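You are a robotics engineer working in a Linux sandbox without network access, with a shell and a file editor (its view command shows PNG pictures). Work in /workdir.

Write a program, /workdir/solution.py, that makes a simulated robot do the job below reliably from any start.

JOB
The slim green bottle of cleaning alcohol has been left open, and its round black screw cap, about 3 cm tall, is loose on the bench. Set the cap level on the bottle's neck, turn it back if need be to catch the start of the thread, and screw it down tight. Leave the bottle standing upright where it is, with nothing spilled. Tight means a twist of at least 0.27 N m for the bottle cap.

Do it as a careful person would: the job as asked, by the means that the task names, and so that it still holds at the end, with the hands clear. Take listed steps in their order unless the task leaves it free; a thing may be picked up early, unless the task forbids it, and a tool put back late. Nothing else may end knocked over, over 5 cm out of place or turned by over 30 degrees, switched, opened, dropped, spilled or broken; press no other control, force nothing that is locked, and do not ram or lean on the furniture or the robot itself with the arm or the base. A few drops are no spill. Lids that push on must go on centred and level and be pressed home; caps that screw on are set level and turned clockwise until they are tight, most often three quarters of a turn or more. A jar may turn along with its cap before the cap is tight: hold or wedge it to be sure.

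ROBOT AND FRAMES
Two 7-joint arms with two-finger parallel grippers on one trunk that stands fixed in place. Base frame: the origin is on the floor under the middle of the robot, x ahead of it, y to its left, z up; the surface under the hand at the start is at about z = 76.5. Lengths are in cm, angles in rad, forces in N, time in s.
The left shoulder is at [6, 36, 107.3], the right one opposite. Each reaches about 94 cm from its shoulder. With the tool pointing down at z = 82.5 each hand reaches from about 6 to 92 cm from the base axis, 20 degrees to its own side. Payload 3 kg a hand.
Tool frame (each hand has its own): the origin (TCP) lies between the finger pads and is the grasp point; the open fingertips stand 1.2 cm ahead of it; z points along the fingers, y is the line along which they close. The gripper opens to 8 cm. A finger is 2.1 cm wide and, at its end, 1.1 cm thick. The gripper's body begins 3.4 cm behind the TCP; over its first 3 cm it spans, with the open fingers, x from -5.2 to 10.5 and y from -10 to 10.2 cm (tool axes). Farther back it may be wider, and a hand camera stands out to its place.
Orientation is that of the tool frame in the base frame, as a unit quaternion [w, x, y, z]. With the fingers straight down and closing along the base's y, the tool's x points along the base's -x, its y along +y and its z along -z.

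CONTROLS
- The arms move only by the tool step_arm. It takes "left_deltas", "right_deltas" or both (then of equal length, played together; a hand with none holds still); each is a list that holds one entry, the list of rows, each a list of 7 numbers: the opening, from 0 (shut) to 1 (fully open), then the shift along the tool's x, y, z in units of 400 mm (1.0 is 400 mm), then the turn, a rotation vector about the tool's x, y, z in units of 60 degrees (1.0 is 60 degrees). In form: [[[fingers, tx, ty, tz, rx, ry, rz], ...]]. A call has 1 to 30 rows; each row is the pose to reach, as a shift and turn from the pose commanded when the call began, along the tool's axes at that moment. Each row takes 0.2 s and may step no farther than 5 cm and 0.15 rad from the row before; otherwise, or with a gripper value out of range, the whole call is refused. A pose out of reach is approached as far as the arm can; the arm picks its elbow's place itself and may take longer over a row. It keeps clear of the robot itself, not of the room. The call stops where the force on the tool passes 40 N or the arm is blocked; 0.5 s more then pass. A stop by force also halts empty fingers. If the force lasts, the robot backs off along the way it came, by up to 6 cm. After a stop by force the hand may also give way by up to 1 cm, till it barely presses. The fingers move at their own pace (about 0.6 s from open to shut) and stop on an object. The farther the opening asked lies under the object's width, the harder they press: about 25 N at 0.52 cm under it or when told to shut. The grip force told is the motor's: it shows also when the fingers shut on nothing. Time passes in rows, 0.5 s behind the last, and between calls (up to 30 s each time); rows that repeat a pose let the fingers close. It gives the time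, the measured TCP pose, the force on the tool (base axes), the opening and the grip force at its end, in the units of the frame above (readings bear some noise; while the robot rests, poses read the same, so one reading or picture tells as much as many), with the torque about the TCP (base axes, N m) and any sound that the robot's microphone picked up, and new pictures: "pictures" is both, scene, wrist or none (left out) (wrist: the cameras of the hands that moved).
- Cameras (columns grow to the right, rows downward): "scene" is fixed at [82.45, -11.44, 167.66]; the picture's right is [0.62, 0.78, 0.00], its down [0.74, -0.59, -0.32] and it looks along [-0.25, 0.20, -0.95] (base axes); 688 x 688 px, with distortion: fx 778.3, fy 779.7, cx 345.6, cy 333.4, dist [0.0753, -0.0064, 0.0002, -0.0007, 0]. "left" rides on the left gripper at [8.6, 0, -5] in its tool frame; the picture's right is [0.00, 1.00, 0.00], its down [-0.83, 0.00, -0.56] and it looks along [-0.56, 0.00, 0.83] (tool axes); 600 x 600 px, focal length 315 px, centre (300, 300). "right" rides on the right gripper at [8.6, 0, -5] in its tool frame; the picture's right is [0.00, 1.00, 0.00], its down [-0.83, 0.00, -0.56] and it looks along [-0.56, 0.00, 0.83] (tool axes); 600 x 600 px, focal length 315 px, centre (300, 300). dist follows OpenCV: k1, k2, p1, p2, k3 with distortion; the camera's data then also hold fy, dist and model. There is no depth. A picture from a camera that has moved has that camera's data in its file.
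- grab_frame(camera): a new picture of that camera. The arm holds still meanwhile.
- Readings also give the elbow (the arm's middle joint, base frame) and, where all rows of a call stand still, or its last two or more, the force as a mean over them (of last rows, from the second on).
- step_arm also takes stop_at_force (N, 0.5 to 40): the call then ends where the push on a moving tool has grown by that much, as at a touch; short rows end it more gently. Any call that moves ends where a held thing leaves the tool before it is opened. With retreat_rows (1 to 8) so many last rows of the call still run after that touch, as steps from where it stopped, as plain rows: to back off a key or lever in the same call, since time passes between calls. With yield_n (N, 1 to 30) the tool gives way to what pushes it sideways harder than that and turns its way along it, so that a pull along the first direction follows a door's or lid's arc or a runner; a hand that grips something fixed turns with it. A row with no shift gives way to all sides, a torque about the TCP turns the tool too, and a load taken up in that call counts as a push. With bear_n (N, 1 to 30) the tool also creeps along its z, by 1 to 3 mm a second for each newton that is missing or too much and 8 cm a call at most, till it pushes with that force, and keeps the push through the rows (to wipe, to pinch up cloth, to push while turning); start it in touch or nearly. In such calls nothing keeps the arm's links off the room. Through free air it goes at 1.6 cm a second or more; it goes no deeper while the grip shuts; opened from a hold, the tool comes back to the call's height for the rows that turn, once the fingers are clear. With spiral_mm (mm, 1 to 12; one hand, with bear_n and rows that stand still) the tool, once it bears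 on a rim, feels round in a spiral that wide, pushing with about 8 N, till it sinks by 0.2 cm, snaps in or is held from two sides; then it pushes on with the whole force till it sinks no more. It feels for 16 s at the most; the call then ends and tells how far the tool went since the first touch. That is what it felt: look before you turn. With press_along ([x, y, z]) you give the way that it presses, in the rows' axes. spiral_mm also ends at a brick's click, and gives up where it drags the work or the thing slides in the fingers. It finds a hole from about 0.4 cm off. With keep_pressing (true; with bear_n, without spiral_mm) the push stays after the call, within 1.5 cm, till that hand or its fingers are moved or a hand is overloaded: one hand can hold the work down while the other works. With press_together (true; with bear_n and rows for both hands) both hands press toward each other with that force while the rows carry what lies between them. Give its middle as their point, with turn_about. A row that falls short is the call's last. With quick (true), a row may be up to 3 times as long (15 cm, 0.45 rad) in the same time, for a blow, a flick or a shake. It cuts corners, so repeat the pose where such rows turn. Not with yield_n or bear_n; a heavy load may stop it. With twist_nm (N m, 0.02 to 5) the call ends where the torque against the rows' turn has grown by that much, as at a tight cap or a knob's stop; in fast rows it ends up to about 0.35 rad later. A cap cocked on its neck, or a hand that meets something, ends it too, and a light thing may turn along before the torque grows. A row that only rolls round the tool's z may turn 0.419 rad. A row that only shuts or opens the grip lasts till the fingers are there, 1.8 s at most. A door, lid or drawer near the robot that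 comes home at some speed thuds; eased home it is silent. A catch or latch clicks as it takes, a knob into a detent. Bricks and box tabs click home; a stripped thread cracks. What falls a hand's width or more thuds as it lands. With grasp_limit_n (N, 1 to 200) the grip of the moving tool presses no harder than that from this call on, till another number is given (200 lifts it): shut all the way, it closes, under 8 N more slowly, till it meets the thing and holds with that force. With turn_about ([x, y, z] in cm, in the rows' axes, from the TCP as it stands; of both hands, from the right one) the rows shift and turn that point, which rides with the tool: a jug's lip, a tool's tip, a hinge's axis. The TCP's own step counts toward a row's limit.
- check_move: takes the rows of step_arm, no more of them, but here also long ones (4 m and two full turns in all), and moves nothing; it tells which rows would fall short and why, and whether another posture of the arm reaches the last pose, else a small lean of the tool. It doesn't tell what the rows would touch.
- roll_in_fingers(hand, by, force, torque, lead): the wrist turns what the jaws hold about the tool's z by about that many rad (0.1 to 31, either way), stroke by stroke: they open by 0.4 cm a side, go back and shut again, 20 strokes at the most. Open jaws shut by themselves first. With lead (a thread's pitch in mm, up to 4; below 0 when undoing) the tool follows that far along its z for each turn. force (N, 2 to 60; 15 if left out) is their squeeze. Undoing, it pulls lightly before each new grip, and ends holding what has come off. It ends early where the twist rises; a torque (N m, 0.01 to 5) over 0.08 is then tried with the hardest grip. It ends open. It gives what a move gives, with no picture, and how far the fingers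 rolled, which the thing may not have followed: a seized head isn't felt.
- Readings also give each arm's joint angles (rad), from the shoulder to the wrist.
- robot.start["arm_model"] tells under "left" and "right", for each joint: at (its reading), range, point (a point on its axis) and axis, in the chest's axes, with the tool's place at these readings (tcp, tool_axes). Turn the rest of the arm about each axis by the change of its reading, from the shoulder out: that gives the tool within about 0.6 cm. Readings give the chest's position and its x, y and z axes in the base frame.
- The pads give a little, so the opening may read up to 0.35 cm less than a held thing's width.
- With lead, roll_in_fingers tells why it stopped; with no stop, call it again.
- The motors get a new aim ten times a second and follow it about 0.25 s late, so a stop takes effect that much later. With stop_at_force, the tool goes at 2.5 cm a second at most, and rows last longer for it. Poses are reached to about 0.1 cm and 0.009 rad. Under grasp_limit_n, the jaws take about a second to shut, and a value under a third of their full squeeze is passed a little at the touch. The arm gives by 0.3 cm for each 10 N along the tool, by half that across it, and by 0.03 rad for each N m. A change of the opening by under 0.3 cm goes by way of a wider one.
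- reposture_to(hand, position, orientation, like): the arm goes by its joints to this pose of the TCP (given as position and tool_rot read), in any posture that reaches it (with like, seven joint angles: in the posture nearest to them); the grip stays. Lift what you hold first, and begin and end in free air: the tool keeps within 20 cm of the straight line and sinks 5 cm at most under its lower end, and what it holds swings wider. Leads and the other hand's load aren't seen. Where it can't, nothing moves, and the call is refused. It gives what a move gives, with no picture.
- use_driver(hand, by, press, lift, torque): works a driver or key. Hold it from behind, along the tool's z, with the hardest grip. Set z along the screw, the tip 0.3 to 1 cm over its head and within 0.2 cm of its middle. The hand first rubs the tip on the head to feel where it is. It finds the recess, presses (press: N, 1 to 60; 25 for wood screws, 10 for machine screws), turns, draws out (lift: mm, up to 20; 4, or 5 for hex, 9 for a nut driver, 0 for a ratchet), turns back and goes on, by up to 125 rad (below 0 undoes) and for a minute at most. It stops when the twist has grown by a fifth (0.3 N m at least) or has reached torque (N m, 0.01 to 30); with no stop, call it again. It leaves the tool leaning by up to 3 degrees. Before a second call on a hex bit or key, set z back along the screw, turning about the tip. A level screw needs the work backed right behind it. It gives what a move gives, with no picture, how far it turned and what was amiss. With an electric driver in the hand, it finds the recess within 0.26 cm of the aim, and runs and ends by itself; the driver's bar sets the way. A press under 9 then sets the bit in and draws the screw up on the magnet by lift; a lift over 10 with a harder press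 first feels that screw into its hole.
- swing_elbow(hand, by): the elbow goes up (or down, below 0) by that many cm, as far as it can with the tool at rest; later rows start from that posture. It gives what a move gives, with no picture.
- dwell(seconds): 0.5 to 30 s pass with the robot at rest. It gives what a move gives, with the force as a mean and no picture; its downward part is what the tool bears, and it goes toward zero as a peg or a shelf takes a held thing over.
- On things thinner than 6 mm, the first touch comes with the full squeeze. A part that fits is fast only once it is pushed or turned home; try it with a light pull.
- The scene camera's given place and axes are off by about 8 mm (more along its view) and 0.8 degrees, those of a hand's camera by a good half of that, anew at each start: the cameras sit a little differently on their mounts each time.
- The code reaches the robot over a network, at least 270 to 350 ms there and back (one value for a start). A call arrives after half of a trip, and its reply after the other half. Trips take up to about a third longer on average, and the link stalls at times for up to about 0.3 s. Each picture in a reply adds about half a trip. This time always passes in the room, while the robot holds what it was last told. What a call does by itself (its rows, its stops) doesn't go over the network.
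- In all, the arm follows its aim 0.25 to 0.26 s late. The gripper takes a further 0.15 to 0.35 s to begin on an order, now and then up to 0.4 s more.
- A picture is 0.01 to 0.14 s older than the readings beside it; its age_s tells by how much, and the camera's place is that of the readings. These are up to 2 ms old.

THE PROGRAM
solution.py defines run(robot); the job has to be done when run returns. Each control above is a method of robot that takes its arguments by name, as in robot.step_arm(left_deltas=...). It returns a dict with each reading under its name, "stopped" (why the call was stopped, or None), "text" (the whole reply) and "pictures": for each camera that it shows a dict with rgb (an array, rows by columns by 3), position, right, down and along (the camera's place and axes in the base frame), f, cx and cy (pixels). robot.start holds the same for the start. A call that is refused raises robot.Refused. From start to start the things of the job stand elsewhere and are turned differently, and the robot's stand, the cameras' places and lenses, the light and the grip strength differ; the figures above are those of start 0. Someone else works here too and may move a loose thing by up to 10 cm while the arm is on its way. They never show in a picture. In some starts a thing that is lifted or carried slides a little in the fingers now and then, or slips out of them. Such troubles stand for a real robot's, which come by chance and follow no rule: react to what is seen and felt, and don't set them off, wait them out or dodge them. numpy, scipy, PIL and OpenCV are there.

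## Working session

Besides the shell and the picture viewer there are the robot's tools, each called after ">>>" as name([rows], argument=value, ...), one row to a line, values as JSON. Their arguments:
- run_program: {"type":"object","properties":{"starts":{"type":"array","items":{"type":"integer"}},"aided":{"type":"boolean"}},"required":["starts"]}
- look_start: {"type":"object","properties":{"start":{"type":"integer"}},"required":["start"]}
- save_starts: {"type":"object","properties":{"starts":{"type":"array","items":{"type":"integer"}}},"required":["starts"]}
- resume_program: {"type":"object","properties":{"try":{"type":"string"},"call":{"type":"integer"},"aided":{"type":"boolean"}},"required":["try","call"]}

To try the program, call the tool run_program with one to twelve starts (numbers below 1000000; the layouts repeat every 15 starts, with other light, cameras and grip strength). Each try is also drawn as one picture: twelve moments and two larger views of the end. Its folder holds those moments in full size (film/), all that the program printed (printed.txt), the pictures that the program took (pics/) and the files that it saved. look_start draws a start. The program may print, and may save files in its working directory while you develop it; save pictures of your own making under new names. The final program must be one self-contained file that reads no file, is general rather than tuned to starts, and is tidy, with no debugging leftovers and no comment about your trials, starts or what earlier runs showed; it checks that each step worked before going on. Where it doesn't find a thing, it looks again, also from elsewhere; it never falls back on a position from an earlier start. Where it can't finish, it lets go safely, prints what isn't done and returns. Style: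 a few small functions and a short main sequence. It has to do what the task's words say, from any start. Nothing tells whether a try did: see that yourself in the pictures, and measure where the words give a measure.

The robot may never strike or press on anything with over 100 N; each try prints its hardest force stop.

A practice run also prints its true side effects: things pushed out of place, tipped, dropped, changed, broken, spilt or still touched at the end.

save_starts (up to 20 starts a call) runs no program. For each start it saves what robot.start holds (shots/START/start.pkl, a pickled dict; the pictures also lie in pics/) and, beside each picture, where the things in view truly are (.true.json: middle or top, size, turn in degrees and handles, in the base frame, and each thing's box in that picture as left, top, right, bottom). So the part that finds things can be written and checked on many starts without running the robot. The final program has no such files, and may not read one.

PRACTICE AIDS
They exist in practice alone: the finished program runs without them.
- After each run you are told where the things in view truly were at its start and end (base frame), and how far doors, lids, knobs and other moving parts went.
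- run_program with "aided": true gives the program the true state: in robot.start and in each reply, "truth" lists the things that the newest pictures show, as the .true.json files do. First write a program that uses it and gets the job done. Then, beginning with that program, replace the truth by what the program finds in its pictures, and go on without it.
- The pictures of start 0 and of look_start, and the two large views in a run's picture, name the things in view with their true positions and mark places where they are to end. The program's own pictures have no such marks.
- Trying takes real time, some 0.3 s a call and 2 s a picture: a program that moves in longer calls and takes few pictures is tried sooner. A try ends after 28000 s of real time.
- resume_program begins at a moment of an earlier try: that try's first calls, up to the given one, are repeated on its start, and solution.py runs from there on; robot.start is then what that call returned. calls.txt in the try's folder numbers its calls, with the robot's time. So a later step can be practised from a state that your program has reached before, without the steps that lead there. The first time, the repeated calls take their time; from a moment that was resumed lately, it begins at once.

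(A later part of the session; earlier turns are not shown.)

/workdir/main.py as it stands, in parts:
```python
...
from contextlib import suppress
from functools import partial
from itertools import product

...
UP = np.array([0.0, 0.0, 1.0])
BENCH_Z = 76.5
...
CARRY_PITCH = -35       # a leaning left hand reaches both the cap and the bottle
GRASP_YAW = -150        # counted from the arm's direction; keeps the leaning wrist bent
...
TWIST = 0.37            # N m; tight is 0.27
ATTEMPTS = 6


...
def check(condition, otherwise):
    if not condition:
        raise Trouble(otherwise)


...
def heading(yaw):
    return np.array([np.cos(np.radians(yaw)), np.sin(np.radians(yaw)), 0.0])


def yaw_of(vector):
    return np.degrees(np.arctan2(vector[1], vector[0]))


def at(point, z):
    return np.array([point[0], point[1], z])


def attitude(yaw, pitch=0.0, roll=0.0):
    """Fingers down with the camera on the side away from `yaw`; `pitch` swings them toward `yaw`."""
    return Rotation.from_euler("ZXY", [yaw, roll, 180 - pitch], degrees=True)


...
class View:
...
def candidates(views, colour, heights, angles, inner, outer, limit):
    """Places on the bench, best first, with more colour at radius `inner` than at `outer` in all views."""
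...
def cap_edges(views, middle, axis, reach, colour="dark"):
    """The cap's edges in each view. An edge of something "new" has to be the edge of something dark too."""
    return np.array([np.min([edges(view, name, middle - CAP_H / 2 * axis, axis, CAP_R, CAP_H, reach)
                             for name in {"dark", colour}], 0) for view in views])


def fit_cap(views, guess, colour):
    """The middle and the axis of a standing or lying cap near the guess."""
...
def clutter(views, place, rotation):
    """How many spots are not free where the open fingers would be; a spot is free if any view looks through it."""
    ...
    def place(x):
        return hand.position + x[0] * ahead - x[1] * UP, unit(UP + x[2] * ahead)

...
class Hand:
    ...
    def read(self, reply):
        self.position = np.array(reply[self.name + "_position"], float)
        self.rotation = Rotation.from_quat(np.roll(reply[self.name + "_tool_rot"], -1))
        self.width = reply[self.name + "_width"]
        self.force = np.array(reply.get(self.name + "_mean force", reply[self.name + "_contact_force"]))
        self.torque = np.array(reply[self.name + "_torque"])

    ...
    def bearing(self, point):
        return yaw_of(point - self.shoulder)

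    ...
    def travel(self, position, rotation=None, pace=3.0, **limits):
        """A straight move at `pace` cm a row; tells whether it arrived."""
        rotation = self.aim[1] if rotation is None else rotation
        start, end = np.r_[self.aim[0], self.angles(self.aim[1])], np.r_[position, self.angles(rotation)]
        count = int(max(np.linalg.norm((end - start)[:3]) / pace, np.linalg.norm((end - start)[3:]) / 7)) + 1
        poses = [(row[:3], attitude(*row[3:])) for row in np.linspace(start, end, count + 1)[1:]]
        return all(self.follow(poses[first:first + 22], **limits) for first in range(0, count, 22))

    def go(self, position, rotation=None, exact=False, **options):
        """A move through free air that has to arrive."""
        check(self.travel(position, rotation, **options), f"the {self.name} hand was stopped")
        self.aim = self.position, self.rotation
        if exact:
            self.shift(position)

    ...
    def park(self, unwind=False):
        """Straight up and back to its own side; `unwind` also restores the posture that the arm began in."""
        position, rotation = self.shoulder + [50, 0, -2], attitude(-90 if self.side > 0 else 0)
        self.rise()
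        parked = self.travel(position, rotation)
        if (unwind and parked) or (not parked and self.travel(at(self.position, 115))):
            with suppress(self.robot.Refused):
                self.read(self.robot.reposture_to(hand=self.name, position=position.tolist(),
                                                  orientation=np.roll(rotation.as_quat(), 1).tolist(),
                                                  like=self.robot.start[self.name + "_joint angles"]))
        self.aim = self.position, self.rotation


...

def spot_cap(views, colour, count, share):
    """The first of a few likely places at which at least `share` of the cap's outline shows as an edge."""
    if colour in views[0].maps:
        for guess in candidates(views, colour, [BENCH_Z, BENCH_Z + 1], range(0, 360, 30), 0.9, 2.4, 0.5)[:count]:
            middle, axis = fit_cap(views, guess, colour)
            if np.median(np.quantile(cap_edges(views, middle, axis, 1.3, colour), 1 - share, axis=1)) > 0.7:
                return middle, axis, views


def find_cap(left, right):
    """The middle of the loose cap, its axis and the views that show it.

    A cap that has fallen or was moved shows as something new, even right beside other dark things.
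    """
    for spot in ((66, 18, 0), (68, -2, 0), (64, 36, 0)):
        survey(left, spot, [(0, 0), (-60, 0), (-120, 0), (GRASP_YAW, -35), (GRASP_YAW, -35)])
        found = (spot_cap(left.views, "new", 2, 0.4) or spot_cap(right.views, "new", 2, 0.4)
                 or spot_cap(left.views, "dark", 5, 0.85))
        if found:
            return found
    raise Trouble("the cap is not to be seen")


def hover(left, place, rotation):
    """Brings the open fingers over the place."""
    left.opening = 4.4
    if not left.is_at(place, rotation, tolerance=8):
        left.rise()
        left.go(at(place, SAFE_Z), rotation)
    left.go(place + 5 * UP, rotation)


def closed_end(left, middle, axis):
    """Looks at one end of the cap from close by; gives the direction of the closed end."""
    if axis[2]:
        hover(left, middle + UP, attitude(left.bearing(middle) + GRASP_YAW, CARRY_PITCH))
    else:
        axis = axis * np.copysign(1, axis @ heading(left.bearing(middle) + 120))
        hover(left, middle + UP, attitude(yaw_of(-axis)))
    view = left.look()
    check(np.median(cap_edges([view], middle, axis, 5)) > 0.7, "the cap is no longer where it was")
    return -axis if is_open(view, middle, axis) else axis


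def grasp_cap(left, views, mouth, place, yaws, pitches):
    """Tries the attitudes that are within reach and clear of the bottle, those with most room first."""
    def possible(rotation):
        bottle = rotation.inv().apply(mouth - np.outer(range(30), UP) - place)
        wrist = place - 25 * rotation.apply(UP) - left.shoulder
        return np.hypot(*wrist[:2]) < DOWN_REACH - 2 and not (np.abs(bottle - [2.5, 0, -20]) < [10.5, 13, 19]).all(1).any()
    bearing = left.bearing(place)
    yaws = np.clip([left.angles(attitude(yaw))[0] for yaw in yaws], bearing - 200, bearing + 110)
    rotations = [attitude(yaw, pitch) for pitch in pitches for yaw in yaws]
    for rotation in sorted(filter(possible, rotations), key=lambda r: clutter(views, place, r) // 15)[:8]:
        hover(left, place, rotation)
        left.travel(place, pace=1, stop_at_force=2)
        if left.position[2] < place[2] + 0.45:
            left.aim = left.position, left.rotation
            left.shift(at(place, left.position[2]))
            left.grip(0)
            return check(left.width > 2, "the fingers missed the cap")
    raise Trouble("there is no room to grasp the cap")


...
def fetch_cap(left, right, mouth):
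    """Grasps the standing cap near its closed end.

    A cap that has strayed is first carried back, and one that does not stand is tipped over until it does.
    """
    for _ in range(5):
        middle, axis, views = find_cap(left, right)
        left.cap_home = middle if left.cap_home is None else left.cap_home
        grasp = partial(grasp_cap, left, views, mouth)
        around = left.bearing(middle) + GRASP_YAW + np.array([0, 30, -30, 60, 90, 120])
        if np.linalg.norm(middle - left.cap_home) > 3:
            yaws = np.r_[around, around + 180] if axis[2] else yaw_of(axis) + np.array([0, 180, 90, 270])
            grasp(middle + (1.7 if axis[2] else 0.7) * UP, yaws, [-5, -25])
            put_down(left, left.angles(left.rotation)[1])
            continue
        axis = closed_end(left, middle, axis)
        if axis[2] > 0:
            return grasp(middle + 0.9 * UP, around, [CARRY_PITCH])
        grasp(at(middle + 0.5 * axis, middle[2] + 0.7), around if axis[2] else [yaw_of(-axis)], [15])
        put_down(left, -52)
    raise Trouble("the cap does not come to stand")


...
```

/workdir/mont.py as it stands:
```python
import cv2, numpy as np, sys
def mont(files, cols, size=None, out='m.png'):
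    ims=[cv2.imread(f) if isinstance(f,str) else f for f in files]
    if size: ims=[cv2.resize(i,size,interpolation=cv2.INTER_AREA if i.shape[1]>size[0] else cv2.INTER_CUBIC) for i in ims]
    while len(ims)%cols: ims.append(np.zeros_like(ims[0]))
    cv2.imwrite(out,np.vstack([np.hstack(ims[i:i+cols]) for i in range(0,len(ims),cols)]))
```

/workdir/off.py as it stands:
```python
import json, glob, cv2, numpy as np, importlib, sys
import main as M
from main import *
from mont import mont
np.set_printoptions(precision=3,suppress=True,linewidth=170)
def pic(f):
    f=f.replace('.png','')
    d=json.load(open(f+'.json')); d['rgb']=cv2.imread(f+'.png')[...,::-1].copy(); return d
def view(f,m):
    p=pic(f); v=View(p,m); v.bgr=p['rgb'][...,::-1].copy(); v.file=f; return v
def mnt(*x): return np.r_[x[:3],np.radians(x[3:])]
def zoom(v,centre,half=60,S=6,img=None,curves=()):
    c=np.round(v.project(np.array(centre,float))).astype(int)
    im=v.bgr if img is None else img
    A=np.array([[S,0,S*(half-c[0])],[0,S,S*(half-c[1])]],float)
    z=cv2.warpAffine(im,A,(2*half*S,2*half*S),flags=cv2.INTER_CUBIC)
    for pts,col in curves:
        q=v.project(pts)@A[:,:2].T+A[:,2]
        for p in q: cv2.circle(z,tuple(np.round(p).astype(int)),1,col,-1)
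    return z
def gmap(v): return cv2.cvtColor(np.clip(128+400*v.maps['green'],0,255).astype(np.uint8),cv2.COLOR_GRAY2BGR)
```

```bash
cd /workdir && cat t10.py hov.py; for s in 0 1 2 4 5; do echo == $s; grep -E '^## (fit_cap|spot_cap|TRUE)' runs/031_start$s/log.txt | cut -c1-190 | head -24; done
```

```text
from off import *
import re,time
def surveys(run):
    L=open(f'runs/{run}/log.txt').read().split('\n')
    files=sorted(f for f in glob.glob(f'runs/{run}/pics/*.png') if '/000_' not in f)
    n=-1; out=[]; cal=[]; num=lambda s:[float(x) for x in re.findall(r'-?\d+\.?\d*',s)]; first=None
    for l in L:
        if l.startswith('## look'): n+=1
        if l.startswith('## calibrate'): cal.append(mnt(*num(l)))
        if l.startswith('## fit_cap'): last=num(l)[:6]
        if l.startswith('## spot_cap'):
            V=[view(f,cal[1]) for f in files[n-4:n+1]]
            if first is None: first=V
            out.append((first+V,np.array(last[:3]),np.array(last[3:])))
    return out
def occupied(views, middle, points):
    def colours(points):
        return np.array([[view.sample(name, view.project(points)) * weight for view in views] for name, weight in (("dark", 1), ("green", 3))])
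    bench = np.nanmedian(colours(middle + ring(UP, 3)), (1, 2), keepdims=True)
    return np.nan_to_num(np.abs(colours(points) - bench).sum(0), nan=9).min(0)
def clutter(views,middle,place,rotation):
    box=np.stack(np.meshgrid(np.arange(-1.2,1.3,.3),np.arange(-3.3,3.4,.3),np.arange(-3,1.3,.35)),-1).reshape(-1,3)
    return int((occupied(views,middle,place+rotation.apply(box))>0.4).sum())
if __name__=='__main__':
  Z=[]
  for r,k in (('030_start5',1),('030_start5',3),('030_start4',3),('030_start1',1),('030_start2',1),('030_start3',1),('030_start3',4),('029_start5',3),('029_start4',1),('029_start5',1)):
    V,m,ax=surveys(r)[k]; t=time.time()
    g=np.stack(np.meshgrid(np.arange(-6,6,.1),-np.arange(-6,6,.1),np.arange(0,4,.25)),-1)
    o=occupied(V,m,m+g.reshape(-1,3)).reshape(g.shape[:3])
    h=((o>0.4)*(g[...,2]+1)).max(2)
    im=cv2.resize(cv2.applyColorMap((h*50).astype(np.uint8),cv2.COLORMAP_TURBO),(300,300),interpolation=0); cv2.circle(im,(150,150),31,(255,255,255),1); cv2.putText(im,f'{r[2]}{r[-1]}:{k}',(5,20),0,.7,(255,255,255),2)
    P=V[8].project(m+g[:,:,4]).astype(np.float32); ph=cv2.resize(cv2.remap(V[8].bgr,P[...,0],P[...,1],2),(300,300))
    Z+= [ph,im]
    yaws=range(0,180,15) if ax[2] else np.degrees(np.arctan2(ax[1],ax[0]))+np.array([0,90,180,270])
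    print(r,k,m,[clutter(V,m,m+(1.5 if ax[2] else .7)*UP,attitude(y,-10)) for y in yaws])
  mont(Z,4,(300,300),'v/a.png')
from off import *
import re
def hovers(run):
    """(file, mount, middle, axis-of-fit, value) for each is_open call"""
    L=open(f'runs/{run}/log.txt').read().split('\n')
    files=sorted(f for f in glob.glob(f'runs/{run}/pics/*.png') if '/000_' not in f)
    n=-1; out=[]; cal=[]; num=lambda s:[float(x) for x in re.findall(r'-?\d+\.?\d*',s)]
    for l in L:
        if l.startswith('## look'): n+=1
        if l.startswith('## calibrate'): cal.append(mnt(*num(l)))
        if l.startswith('## fit_cap'): last=num(l)[:6]
        if l.startswith('## spot_cap'): fit=np.array(last)
        if l.startswith('## is_open'):
            v=view(files[n],cal[1]); m,ax=fit[:3],fit[3:]
            if not ax[2] and (v.pose()[0]-m)@ax<0: ax=-ax
            out.append((v,m,ax,num(l)[0]))
    return out
if __name__=='__main__':
    H=hovers('029_start5')+hovers('029_start8'); Z=[]
    for v,m,ax,val in H:
        z=zoom(v,m+1.0*ax,50,4,img=np.clip(v.bgr*2.0,0,255).astype(np.uint8),curves=[(m+1.5*ax+ring(ax,r,24),(0,255,0)) for r in (.75,1.08)])
        cv2.putText(z,str(val),(5,25),0,.9,(0,0,255),2); Z.append(z)
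    mont(Z,6,(270,270),'v/a.png')
== 0
## TRUE [67.0, 20.0, 76.5] y-90.0 t0
## fit_cap dark [66.98 19.97 76.38] [0. 0. 1.] 1.70 1.80 1.60 1.60 1.50 2.20 2.10 1.90 1.90 1.90
## spot_cap dark [67.  20.  76.4] up
## TRUE [68.7, 15.2, 76.5] y-90.0 t0
## fit_cap new [68.69 15.23 76.38] [0. 0. 1.] -1.20 -1.40 -1.80 -1.70 -1.60 2.00 2.00 1.80 1.70 1.70
## spot_cap new [68.7 15.2 76.4] up
## TRUE [67.1, 20.1, 76.5] y15.0 t0
## fit_cap new [67.14 20.1  76.42] [0. 0. 1.] 0.10 0.40 0.10 0.20 0.10 1.00 1.50 1.10 1.10 0.90
## spot_cap new [67.1 20.1 76.4] up
## TRUE [68.0, 16.3, 76.5] y15.0 t0
## fit_cap new [67.95 16.33 76.43] [0. 0. 1.] 1.50 1.50 1.00 1.00 1.10 2.00 2.10 1.80 1.80 1.80
## spot_cap new [68.  16.3 76.4] up
## TRUE [67.1, 20.0, 76.5] y-63.0 t0
## fit_cap new [49.41 -4.42 76.62] [ 0.96 -0.28  0.  ] -0.10 -0.10 -0.10 -0.40 -0.10 -0.00 -0.00 0.00 0.00 0.10
## fit_cap new [67.15 20.01 76.43] [0. 0. 1.] 0.00 0.20 0.10 -0.10 -0.00 0.80 0.90 0.60 0.80 0.60
## spot_cap new [67.2 20.  76.4] up
## TRUE [66.9, 19.9, 96.3] y-63.0 t1
## TRUE [66.9, 20.1, 76.5] y-63.0 t0
## fit_cap new [66.83 20.12 76.37] [0. 0. 1.] 0.30 0.10 0.20 0.20 0.10 0.90 1.00 1.30 1.40 1.10
## spot_cap new [66.8 20.1 76.4] up
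## TRUE [66.8, 20.0, 96.2] y-63.0 t0
== 1
## TRUE [57.0, 25.0, 76.5] y-90.0 t0
## fit_cap dark [57.07 24.99 76.46] [0. 0. 1.] 1.40 1.60 1.70 1.80 1.60 1.90 1.90 2.10 2.10 2.00
## spot_cap dark [57.1 25.  76.5] up
## TRUE [57.0, 24.9, 76.5] y-90.0 t0
## fit_cap new [ 41.16 -15.03  78.15] [0. 0. 1.] 0.00 -0.60 -0.30 0.00 -0.10 0.00 0.00 -0.00 0.00 0.10
## fit_cap new [93.5 -0.6 76.4] [ 0.95 -0.3   0.  ] -0.80 -0.50 0.00 -0.90 -0.40 -0.10 0.10 0.00 -0.10 0.00
## fit_cap new [ 62.84 -15.15  76.94] [ 1.   -0.01  0.  ] -0.00 -0.10 -0.20 -0.10 -0.10 0.00 0.00 0.00 0.10 0.10
## fit_cap new [96.11 26.26 76.57] [ 0.23 -0.97  0.  ] 0.00 -0.90 -0.30 -1.40 -1.50 0.00 -0.00 0.10 0.20 1.00
## fit_cap dark [57.1  24.94 76.37] [0. 0. 1.] 1.40 1.60 1.70 1.80 1.70 1.80 1.90 2.10 2.10 2.00
## spot_cap dark [57.1 24.9 76.4] up
## TRUE [59.6, 30.4, 76.7] y80.0 t167
## fit_cap new [59.76 30.44 76.05] [ 0.84 -0.54  0.  ] 0.10 0.00 0.00 0.50 0.60 1.00 0.30 1.60 1.90 1.90
## spot_cap new [59.8 30.4 76.1] [ 0.84 -0.54]
## fit_cap new [57.42 24.99 76.1 ] [0. 0. 1.] -0.20 -0.70 -1.10 -0.20 -0.30 0.90 1.10 1.00 1.60 1.50
## spot_cap new [57.4 25.  76.1] up
## TRUE [56.3, 24.6, 76.3] y108.0 t90
## fit_cap new [56.29 24.59 76.09] [0.96 0.28 0.  ] 1.70 1.70 1.80 1.70 1.80 2.00 2.10 2.10 2.20 2.20
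## spot_cap new [56.3 24.6 76.1] [0.96 0.28]
## TRUE [56.8, 24.8, 76.5] y27.0 t0
## fit_cap new [69.15 18.79 76.05] [0.99 0.13 0.  ] 0.20 -0.30 -0.30 -0.20 -0.30 1.70 0.30 2.00 1.50 2.10
## spot_cap new [69.2 18.8 76.1] [0.99 0.13]
## fit_cap new [71.33 18.66 76.19] [0. 0. 1.] -0.40 -0.60 -0.60 -0.40 -0.60 -0.10 -0.10 0.00 -0.00 -0.00
## fit_cap new [56.87 24.83 76.41] [0. 0. 1.] 0.50 0.50 0.70 0.80 0.80 1.40 1.60 1.90 1.90 1.60
## spot_cap new [56.9 24.8 76.4] up
== 2
## TRUE [57.0, 20.0, 76.5] y-90.0 t0
## fit_cap dark [57.01 20.   76.22] [0. 0. 1.] 1.40 1.70 1.50 1.50 1.40 1.70 1.90 1.90 1.90 1.80
## spot_cap dark [57.  20.  76.2] up
## TRUE [62.4, 2.8, 76.4] y-6.0 t83
## fit_cap new [62.46  2.66 76.05] [0.16 0.99 0.  ] 1.20 1.20 1.20 0.00 1.00 1.90 1.90 1.80 1.50 1.80
## spot_cap new [62.5  2.7 76.1] [0.16 0.99]
## TRUE [60.9, 1.7, 76.4] y-47.0 t96
## fit_cap new [61.16  1.64 76.69] [0.41 0.91 0.  ] -0.40 -0.40 -1.00 -0.80 -1.40 1.60 1.30 0.50 0.40 0.50
## fit_cap new [56.7   6.83 76.05] [0.97 0.26 0.  ] -0.00 0.20 0.10 -0.10 0.10 0.30 0.60 0.30 0.40 0.50
## fit_cap new [62.47  2.95 76.12] [0.15 0.99 0.  ] 0.70 0.80 -1.40 1.10 1.30 1.60 1.80 1.80 1.90 1.80
## spot_cap new [62.5  2.9 76.1] [0.15 0.99]
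## TRUE [61.1, 1.8, 76.2] y-56.0 t90
## fit_cap new [61.11  1.71 76.05] [0.83 0.55 0.  ] 0.00 -0.70 1.10 -1.70 0.30 1.90 1.60 1.90 1.70 1.70
## spot_cap new [61.1  1.7 76. ] [0.83 0.55]
## TRUE [61.1, 1.8, 76.2] y-57.0 t90
## fit_cap new [61.14  1.72 76.05] [0.83 0.55 0.  ] 0.20 -0.20 1.30 -2.00 0.40 2.00 1.70 1.90 1.60 1.60
## spot_cap new [61.1  1.7 76.1] [0.83 0.55]
== 4
## TRUE [57.0, 15.0, 76.5] y-90.0 t0
## fit_cap dark [57.   14.96 76.28] [0. 0. 1.] 1.70 2.10 1.80 1.50 1.70 2.00 2.20 2.20 2.00 2.10
## spot_cap dark [57.  15.  76.3] up
## TRUE [58.0, 12.2, 76.5] y-90.0 t0
## fit_cap new [58.04 12.17 76.34] [0. 0. 1.] 1.70 0.30 1.60 1.60 1.40 2.20 2.30 2.10 1.80 2.00
## spot_cap new [58.  12.2 76.3] up
## TRUE [59.9, 7.5, 79.2] y-91.0 t2
## fit_cap new [59.95  7.38 78.95] [0. 0. 1.] -0.70 -0.00 -0.60 -0.80 -1.40 1.80 2.10 1.70 -0.10 0.70
## spot_cap new [60.   7.4 78.9] up
## TRUE [57.2, 14.9, 76.5] y-175.0 t0
## fit_cap new [57.23 14.82 76.39] [0. 0. 1.] 0.50 0.80 0.90 1.10 0.50 1.80 1.90 1.80 1.80 1.60
## spot_cap new [57.2 14.8 76.4] up
## TRUE [57.2, 14.7, 96.0] y-176.0 t1
## TRUE [56.9, 15.2, 76.5] y-175.0 t0
## fit_cap new [56.84 15.22 76.39] [0. 0. 1.] 0.30 1.00 0.70 1.00 0.80 1.70 2.10 1.70 1.70 1.70
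## spot_cap new [56.8 15.2 76.4] up
## TRUE [56.9, 15.3, 96.4] y-175.0 t0
== 5
## TRUE [62.0, 20.0, 76.5] y-90.0 t0
## fit_cap dark [62.03 19.98 76.33] [0. 0. 1.] 1.60 1.80 1.60 1.50 1.60 2.00 2.10 1.90 1.90 1.80
## spot_cap dark [62.  20.  76.3] up
## TRUE [63.0, 20.0, 76.5] y-72.0 t0
## fit_cap new [63.01 20.06 76.34] [0. 0. 1.] 1.40 1.70 1.50 1.50 1.40 2.00 2.00 1.80 1.70 1.80
## spot_cap new [63.  20.1 76.3] up
## TRUE [65.8, 1.5, 76.9] y16.0 t26
## fit_cap new [65.9   1.63 77.1 ] [ 0.34 -0.94  0.  ] -0.80 -1.00 0.30 -0.60 0.30 1.00 1.50 1.90 2.00 2.00
## spot_cap new [65.9  1.6 77.1] [ 0.34 -0.94]
## TRUE [65.9, 1.5, 76.9] y16.0 t26
## fit_cap new [65.91  1.68 77.12] [ 0.37 -0.93  0.  ] -0.60 -0.80 -0.10 -0.60 0.30 1.20 1.70 2.00 1.80 2.10
## spot_cap new [65.9  1.7 77.1] [ 0.37 -0.93]
```

```bash
cd /workdir && cat off.py | head -40; cat > t12.py <<'EOF'
from off import *
import re,sys
from multiprocessing import Pool
def job(run):
    L=open(f'runs/{run}/log.txt').read().split('\n')
    files=sorted(f for f in glob.glob(f'runs/{run}/pics/*.png') if '/000_' not in f)
    n=-1; cal=[]; num=lambda s:[float(x) for x in re.findall(r'-?\d+\.?\d*',s)]; out=[]; true=None; k=0
    for i,l in enumerate(L):
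        if l.startswith('## look'): n+=1
        if l.startswith('## TRUE'): true=num(l)
        if l.startswith('## calibrate'): cal.append(mnt(*num(l)))
        if l.startswith('## spot_cap'):
            k+=1
            if k>3: break
            V=[view(f,cal[1]) for f in files[n-4:n+1]]
            s=f'{run} true {true}: '
            for guess in candidates(V,"dark",[BENCH_Z, BENCH_Z + 1], range(0, 360, 30), 0.9, 2.4, 0.5)[:5]:
                m,ax=fit_cap(V,guess,"dark")
                q=np.median(np.quantile(cap_edges(V,m,ax,1.3),.15,axis=1))
                s+=f"{'*' if np.linalg.norm(m-true[:3])<1 else ''}({m[0]:.0f},{m[1]:.0f}){q:.2f} "
            if not ax[2] or True: s+=' clutter '+str([clutter(V,np.array(true[:3])+.9*UP,attitude(-165+y,-35)) for y in (0,30,-30,60,90,120)]) if k==1 else ''
            out.append(s)
    return out
if __name__=='__main__':
    with Pool(6) as p:
        for o in p.map(job,[f'031_start{s}' for s in (0,1,2,4,5)]+[f'030_start{s}' for s in range(6)]): print('\n'.join(o))
EOF
nproc; time OMP_NUM_THREADS=1 python t12.py
```

```text
import json, glob, cv2, numpy as np, importlib, sys
import main as M
from main import *
from mont import mont
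np.set_printoptions(precision=3,suppress=True,linewidth=170)
def pic(f):
    f=f.replace('.png','')
    d=json.load(open(f+'.json')); d['rgb']=cv2.imread(f+'.png')[...,::-1].copy(); return d
def view(f,m):
    p=pic(f); v=View(p,m); v.bgr=p['rgb'][...,::-1].copy(); v.file=f; return v
def mnt(*x): return np.r_[x[:3],np.radians(x[3:])]
def zoom(v,centre,half=60,S=6,img=None,curves=()):
    c=np.round(v.project(np.array(centre,float))).astype(int)
    im=v.bgr if img is None else img
    A=np.array([[S,0,S*(half-c[0])],[0,S,S*(half-c[1])]],float)
    z=cv2.warpAffine(im,A,(2*half*S,2*half*S),flags=cv2.INTER_CUBIC)
    for pts,col in curves:
        q=v.project(pts)@A[:,:2].T+A[:,2]
        for p in q: cv2.circle(z,tuple(np.round(p).astype(int)),1,col,-1)
    return z
def gmap(v): return cv2.cvtColor(np.clip(128+400*v.maps['green'],0,255).astype(np.uint8),cv2.COLOR_GRAY2BGR)
2
031_start0 true [67.0, 20.0, 76.5, -90.0, 0.0]: *(67,20)1.62 (78,13)0.21 (64,12)0.39 (64,-1)-0.07 (68,12)0.00  clutter [3, 0, 16, 0, 0, 7]
031_start0 true [68.7, 15.2, 76.5, -90.0, 0.0]: *(69,15)-1.62 (78,13)0.14 (64,12)0.35 (64,-1)-0.03 (71,32)0.00 
031_start0 true [67.1, 20.1, 76.5, 15.0, 0.0]: *(67,20)1.63 (78,13)0.20 (64,12)0.35 (64,-1)-0.13 (68,12)-0.03 
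031_start1 true [57.0, 25.0, 76.5, -90.0, 0.0]: *(57,25)1.63 (78,0)0.07 (69,18)-0.12 (54,17)0.02 (54,5)-0.22  clutter [47, 22, 22, 0, 0, 0]
031_start1 true [57.0, 24.9, 76.5, -90.0, 0.0]: *(57,25)1.66 (78,0)-0.03 (69,18)0.09 (54,17)0.02 (55,5)0.04 
031_start1 true [59.6, 30.4, 76.7, 80.0, 167.0]: *(60,30)0.15 (78,0)0.08 (69,18)0.04 (54,17)-0.00 (54,5)-0.17 
031_start2 true [57.0, 20.0, 76.5, -90.0, 0.0]: *(57,20)1.48 (78,-5)0.19 (68,13)0.13 (61,32)0.02 (54,12)0.07  clutter [15, 2, 7, 0, 0, 0]
031_start2 true [62.4, 2.8, 76.4, -6.0, 83.0]: (69,13)0.01 (78,-5)0.24 *(62,3)1.27 (61,32)0.02 (54,12)0.08 
031_start2 true [60.9, 1.7, 76.4, -47.0, 96.0]: (69,13)-0.02 (78,-5)-0.02 (61,32)0.02 (54,12)0.10 (67,-5)0.12 
031_start4 true [57.0, 15.0, 76.5, -90.0, 0.0]: *(57,15)1.73 (61,27)-0.02 (69,8)0.13 (54,7)-0.11 (87,20)0.30  clutter [1, 0, 1, 0, 0, 0]
031_start4 true [58.0, 12.2, 76.5, -90.0, 0.0]: (61,27)-0.02 (68,9)0.13 *(58,12)1.56 (54,7)-0.09 (86,20)0.50 
031_start4 true [59.9, 7.5, 79.2, -91.0, 2.0]: (61,27)-0.01 (68,8)0.13 (54,7)-0.03 (86,20)0.37 (62,8)-0.18 
031_start5 true [62.0, 20.0, 76.5, -90.0, 0.0]: *(62,20)1.58 (73,13)-0.00 (66,32)-0.01 (83,-5)0.26 (59,12)0.23  clutter [0, 0, 0, 0, 0, 0]
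031_start5 true [63.0, 20.0, 76.5, -72.0, 0.0]: *(63,20)1.74 (74,13)0.14 (66,32)-0.02 (83,-5)0.00 (59,12)0.29 
031_start5 true [65.8, 1.5, 76.9, 16.0, 26.0]: (74,13)0.09 (66,32)-0.01 (83,-5)0.16 *(66,1)-0.12 (59,12)0.21 
030_start0 true [67.0, 20.0, 76.5, -90.0, 0.0]: *(67,20)1.56 (78,13)0.14 (64,12)0.35 (64,-1)-0.26 (77,-6)0.18  clutter [2, 0, 10, 0, 0, 4]
030_start1 true [57.0, 25.0, 76.5, -90.0, 0.0]: *(57,25)1.68 (78,0)0.08 (69,18)-0.07 (54,17)-0.05 (67,-1)0.10  clutter [48, 20, 29, 0, 0, 0]
030_start1 true [65.7, 10.8, 76.5, 161.0, 180.0]: *(66,11)1.78 (78,0)0.04 (69,18)0.02 (54,17)-0.01 (67,-1)0.16 
030_start1 true [63.8, 25.8, 76.3, 48.0, 90.0]: *(64,26)1.62 (78,0)-0.05 (56,17)-0.04 (62,18)-0.01 (69,12)-0.27 
030_start2 true [57.0, 20.0, 76.5, -90.0, 0.0]: *(57,20)1.49 (68,13)0.10 (79,-5)-0.00 (67,-5)0.14 (61,32)0.01  clutter [6, 0, 4, 0, 0, 1]
030_start2 true [62.2, 1.6, 76.6, -160.0, 173.0]: (68,13)0.16 (78,-5)0.14 (67,-5)0.19 (54,12)0.10 (61,32)0.01 
030_start2 true [62.2, 1.6, 76.6, -160.0, 173.0]: (69,13)0.17 (78,-5)0.23 (67,-6)0.29 (61,32)0.01 (54,12)0.10 
030_start3 true [62.0, 25.0, 76.5, -90.0, 0.0]: *(62,25)1.42 (83,0)0.50 (74,18)0.17 (60,5)0.05 (59,17)0.15  clutter [3, 0, 10, 0, 0, 1]
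030_start3 true [62.3, 33.3, 76.5, 13.0, 180.0]: (83,0)0.64 (73,18)0.27 *(62,33)0.66 (60,5)0.02 (59,17)0.13 
030_start3 true [64.2, 29.2, 76.5, -149.0, 180.0]: *(64,29)0.33 (83,0)0.14 (74,18)0.37 (59,17)0.16 (60,5)0.04 
030_start4 true [57.0, 15.0, 76.5, -90.0, 0.0]: *(57,15)1.82 (61,27)-0.02 (68,8)0.15 (79,-10)-0.02 (85,20)0.12  clutter [2, 0, 1, 0, 0, 0]
030_start4 true [58.5, 11.3, 76.5, -97.0, 0.0]: (61,27)-0.02 (68,8)0.13 (79,-10)-0.06 (86,20)0.16 (67,-11)0.22 
030_start4 true [58.7, 11.6, 76.5, -97.0, 0.0]: (61,27)-0.02 (68,8)0.12 *(59,12)1.31 (79,-10)-0.03 (86,20)0.28 
030_start5 true [62.0, 20.0, 76.5, -90.0, 0.0]: *(62,20)1.60 (74,13)0.15 (83,-5)0.01 (59,-2)0.10 (66,32)-0.01  clutter [0, 0, 0, 0, 0, 0]
030_start5 true [66.4, 6.5, 76.7, 123.0, 169.0]: *(66,6)0.66 (73,13)-0.00 (83,-5)0.32 (59,-1)0.04 (66,32)-0.01 
030_start5 true [66.1, 6.8, 76.7, 111.0, 168.0]: *(66,6)0.26 (73,13)0.30 (83,-5)0.25 (59,-1)0.01 (66,32)-0.00 
real	4m3.682s
user	8m2.472s
sys	0m0.574s
```

```bash
cd /workdir && cp main.py main_v4.py && python - <<'EOF'
s=open('main.py').read()
def rep(a,b):
    global s
    assert s.count(a)==1,(s.count(a),a)
    s=s.replace(a,b)
rep('''ATTEMPTS = 6
''','''REST_JOINTS = [0, 0.2, 0, 1.9, 0, 1.1, 0]   # rad; elbow up, hand down, 60 cm before the shoulder
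ATTEMPTS = 6
''')
rep('''        """Straight up and back to its own side; `unwind` also restores the posture that the arm began in."""
        position, rotation = self.shoulder + [50, 0, -2], attitude(-90 if self.side > 0 else 0)
''','''        """Straight up and back to its own side; `unwind` also restores the arm's posture."""
        position, rotation = self.shoulder + [60, 0, 0], attitude(0)
''')
rep('''                self.read(self.robot.reposture_to(hand=self.name, position=position.tolist(),
                                                  orientation=np.roll(rotation.as_quat(), 1).tolist(),
                                                  like=self.robot.start[self.name + "_joint angles"]))
''','''                self.read(self.robot.reposture_to(hand=self.name, position=position.tolist(), like=REST_JOINTS,
                                                  orientation=np.roll(rotation.as_quat(), 1).tolist()))
''')
rep('''def spot_cap(views, colour, count, share):
    """The first of a few likely places at which at least `share` of the cap's outline shows as an edge."""
''','''def spot_cap(views, colour, count, share, sharpness):
    """The first of a few likely places at which at least `share` of the cap's outline shows as an edge."""
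''')
rep('''1 - share, axis=1)) > 0.7:''','''1 - share, axis=1)) > sharpness:''')
rep('''        found = (spot_cap(left.views, "new", 2, 0.4) or spot_cap(right.views, "new", 2, 0.4)
                 or spot_cap(left.views, "dark", 5, 0.85))
''','''        found = (spot_cap(left.views, "dark", 5, 0.85, 1.0) or spot_cap(left.views, "new", 2, 0.4, 0.7)
                 or spot_cap(right.views, "new", 2, 0.4, 0.7))
''')
rep('''    """Brings the open fingers over the place."""
''','''    """Brings the open fingers over the place; tells whether nothing was in the way."""
''')
rep('''    left.go(place + 5 * UP, rotation)
''','''    return left.travel(place + 5 * UP, rotation, stop_at_force=3)
''')
rep('''    if axis[2]:
        hover(left, middle + UP, attitude(left.bearing(middle) + GRASP_YAW, CARRY_PITCH))
    else:
        axis = axis * np.copysign(1, axis @ heading(left.bearing(middle) + 120))
        hover(left, middle + UP, attitude(yaw_of(-axis)))
''','''    if axis[2]:
        rotation = attitude(left.bearing(middle) + GRASP_YAW, CARRY_PITCH)
    else:
        axis = axis * np.copysign(1, axis @ heading(left.bearing(middle) + 120))
        rotation = attitude(yaw_of(-axis))
    check(hover(left, middle + UP, rotation), "there is no room over the cap")
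''')
rep('''def grasp_cap(left, views, mouth, place, yaws, pitches):
    """Tries the attitudes that are within reach and clear of the bottle, those with most room first."""
''','''def grasp_cap(left, mouth, place, yaws, pitches, views=None):
    """Tries the attitudes that are within reach and clear of the bottle; given views, those with most room first."""
''')
rep('''    rotations = [attitude(yaw, pitch) for pitch in pitches for yaw in yaws]
    for rotation in sorted(filter(possible, rotations), key=lambda r: clutter(views, place, r) // 15)[:8]:
        hover(left, place, rotation)
        left.travel(place, pace=1, stop_at_force=2)
''','''    rotations = list(filter(possible, (attitude(yaw, pitch) for pitch in pitches for yaw in yaws)))
    if views:
        rotations.sort(key=lambda rotation: clutter(views, place, rotation) // 15)
    for rotation in rotations[:8]:
        if hover(left, place, rotation):
            left.travel(place, pace=1, stop_at_force=2)
''')
rep('''        grasp = partial(grasp_cap, left, views, mouth)
''','')
rep('''            grasp(middle + (1.7 if axis[2] else 0.7) * UP, yaws, [-5, -25])
''','''            grasp_cap(left, mouth, middle + (1.7 if axis[2] else 0.7) * UP, yaws, [-5, -25], views)
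''')
rep('''            return grasp(middle + 0.9 * UP, around, [CARRY_PITCH])
        grasp(at(middle + 0.5 * axis, middle[2] + 0.7), around if axis[2] else [yaw_of(-axis)], [15])
''','''            return grasp_cap(left, mouth, middle + 0.9 * UP, around, [CARRY_PITCH])
        grasp_cap(left, mouth, at(middle + 0.5 * axis, middle[2] + 0.7), around if axis[2] else [yaw_of(-axis)], [15])
''')
rep('''from functools import partial
''','')
open('main.py','w').write(s)
EOF
cat main.py tail.py > solution.py; python -c "import solution"
```

```text
(no output)
```

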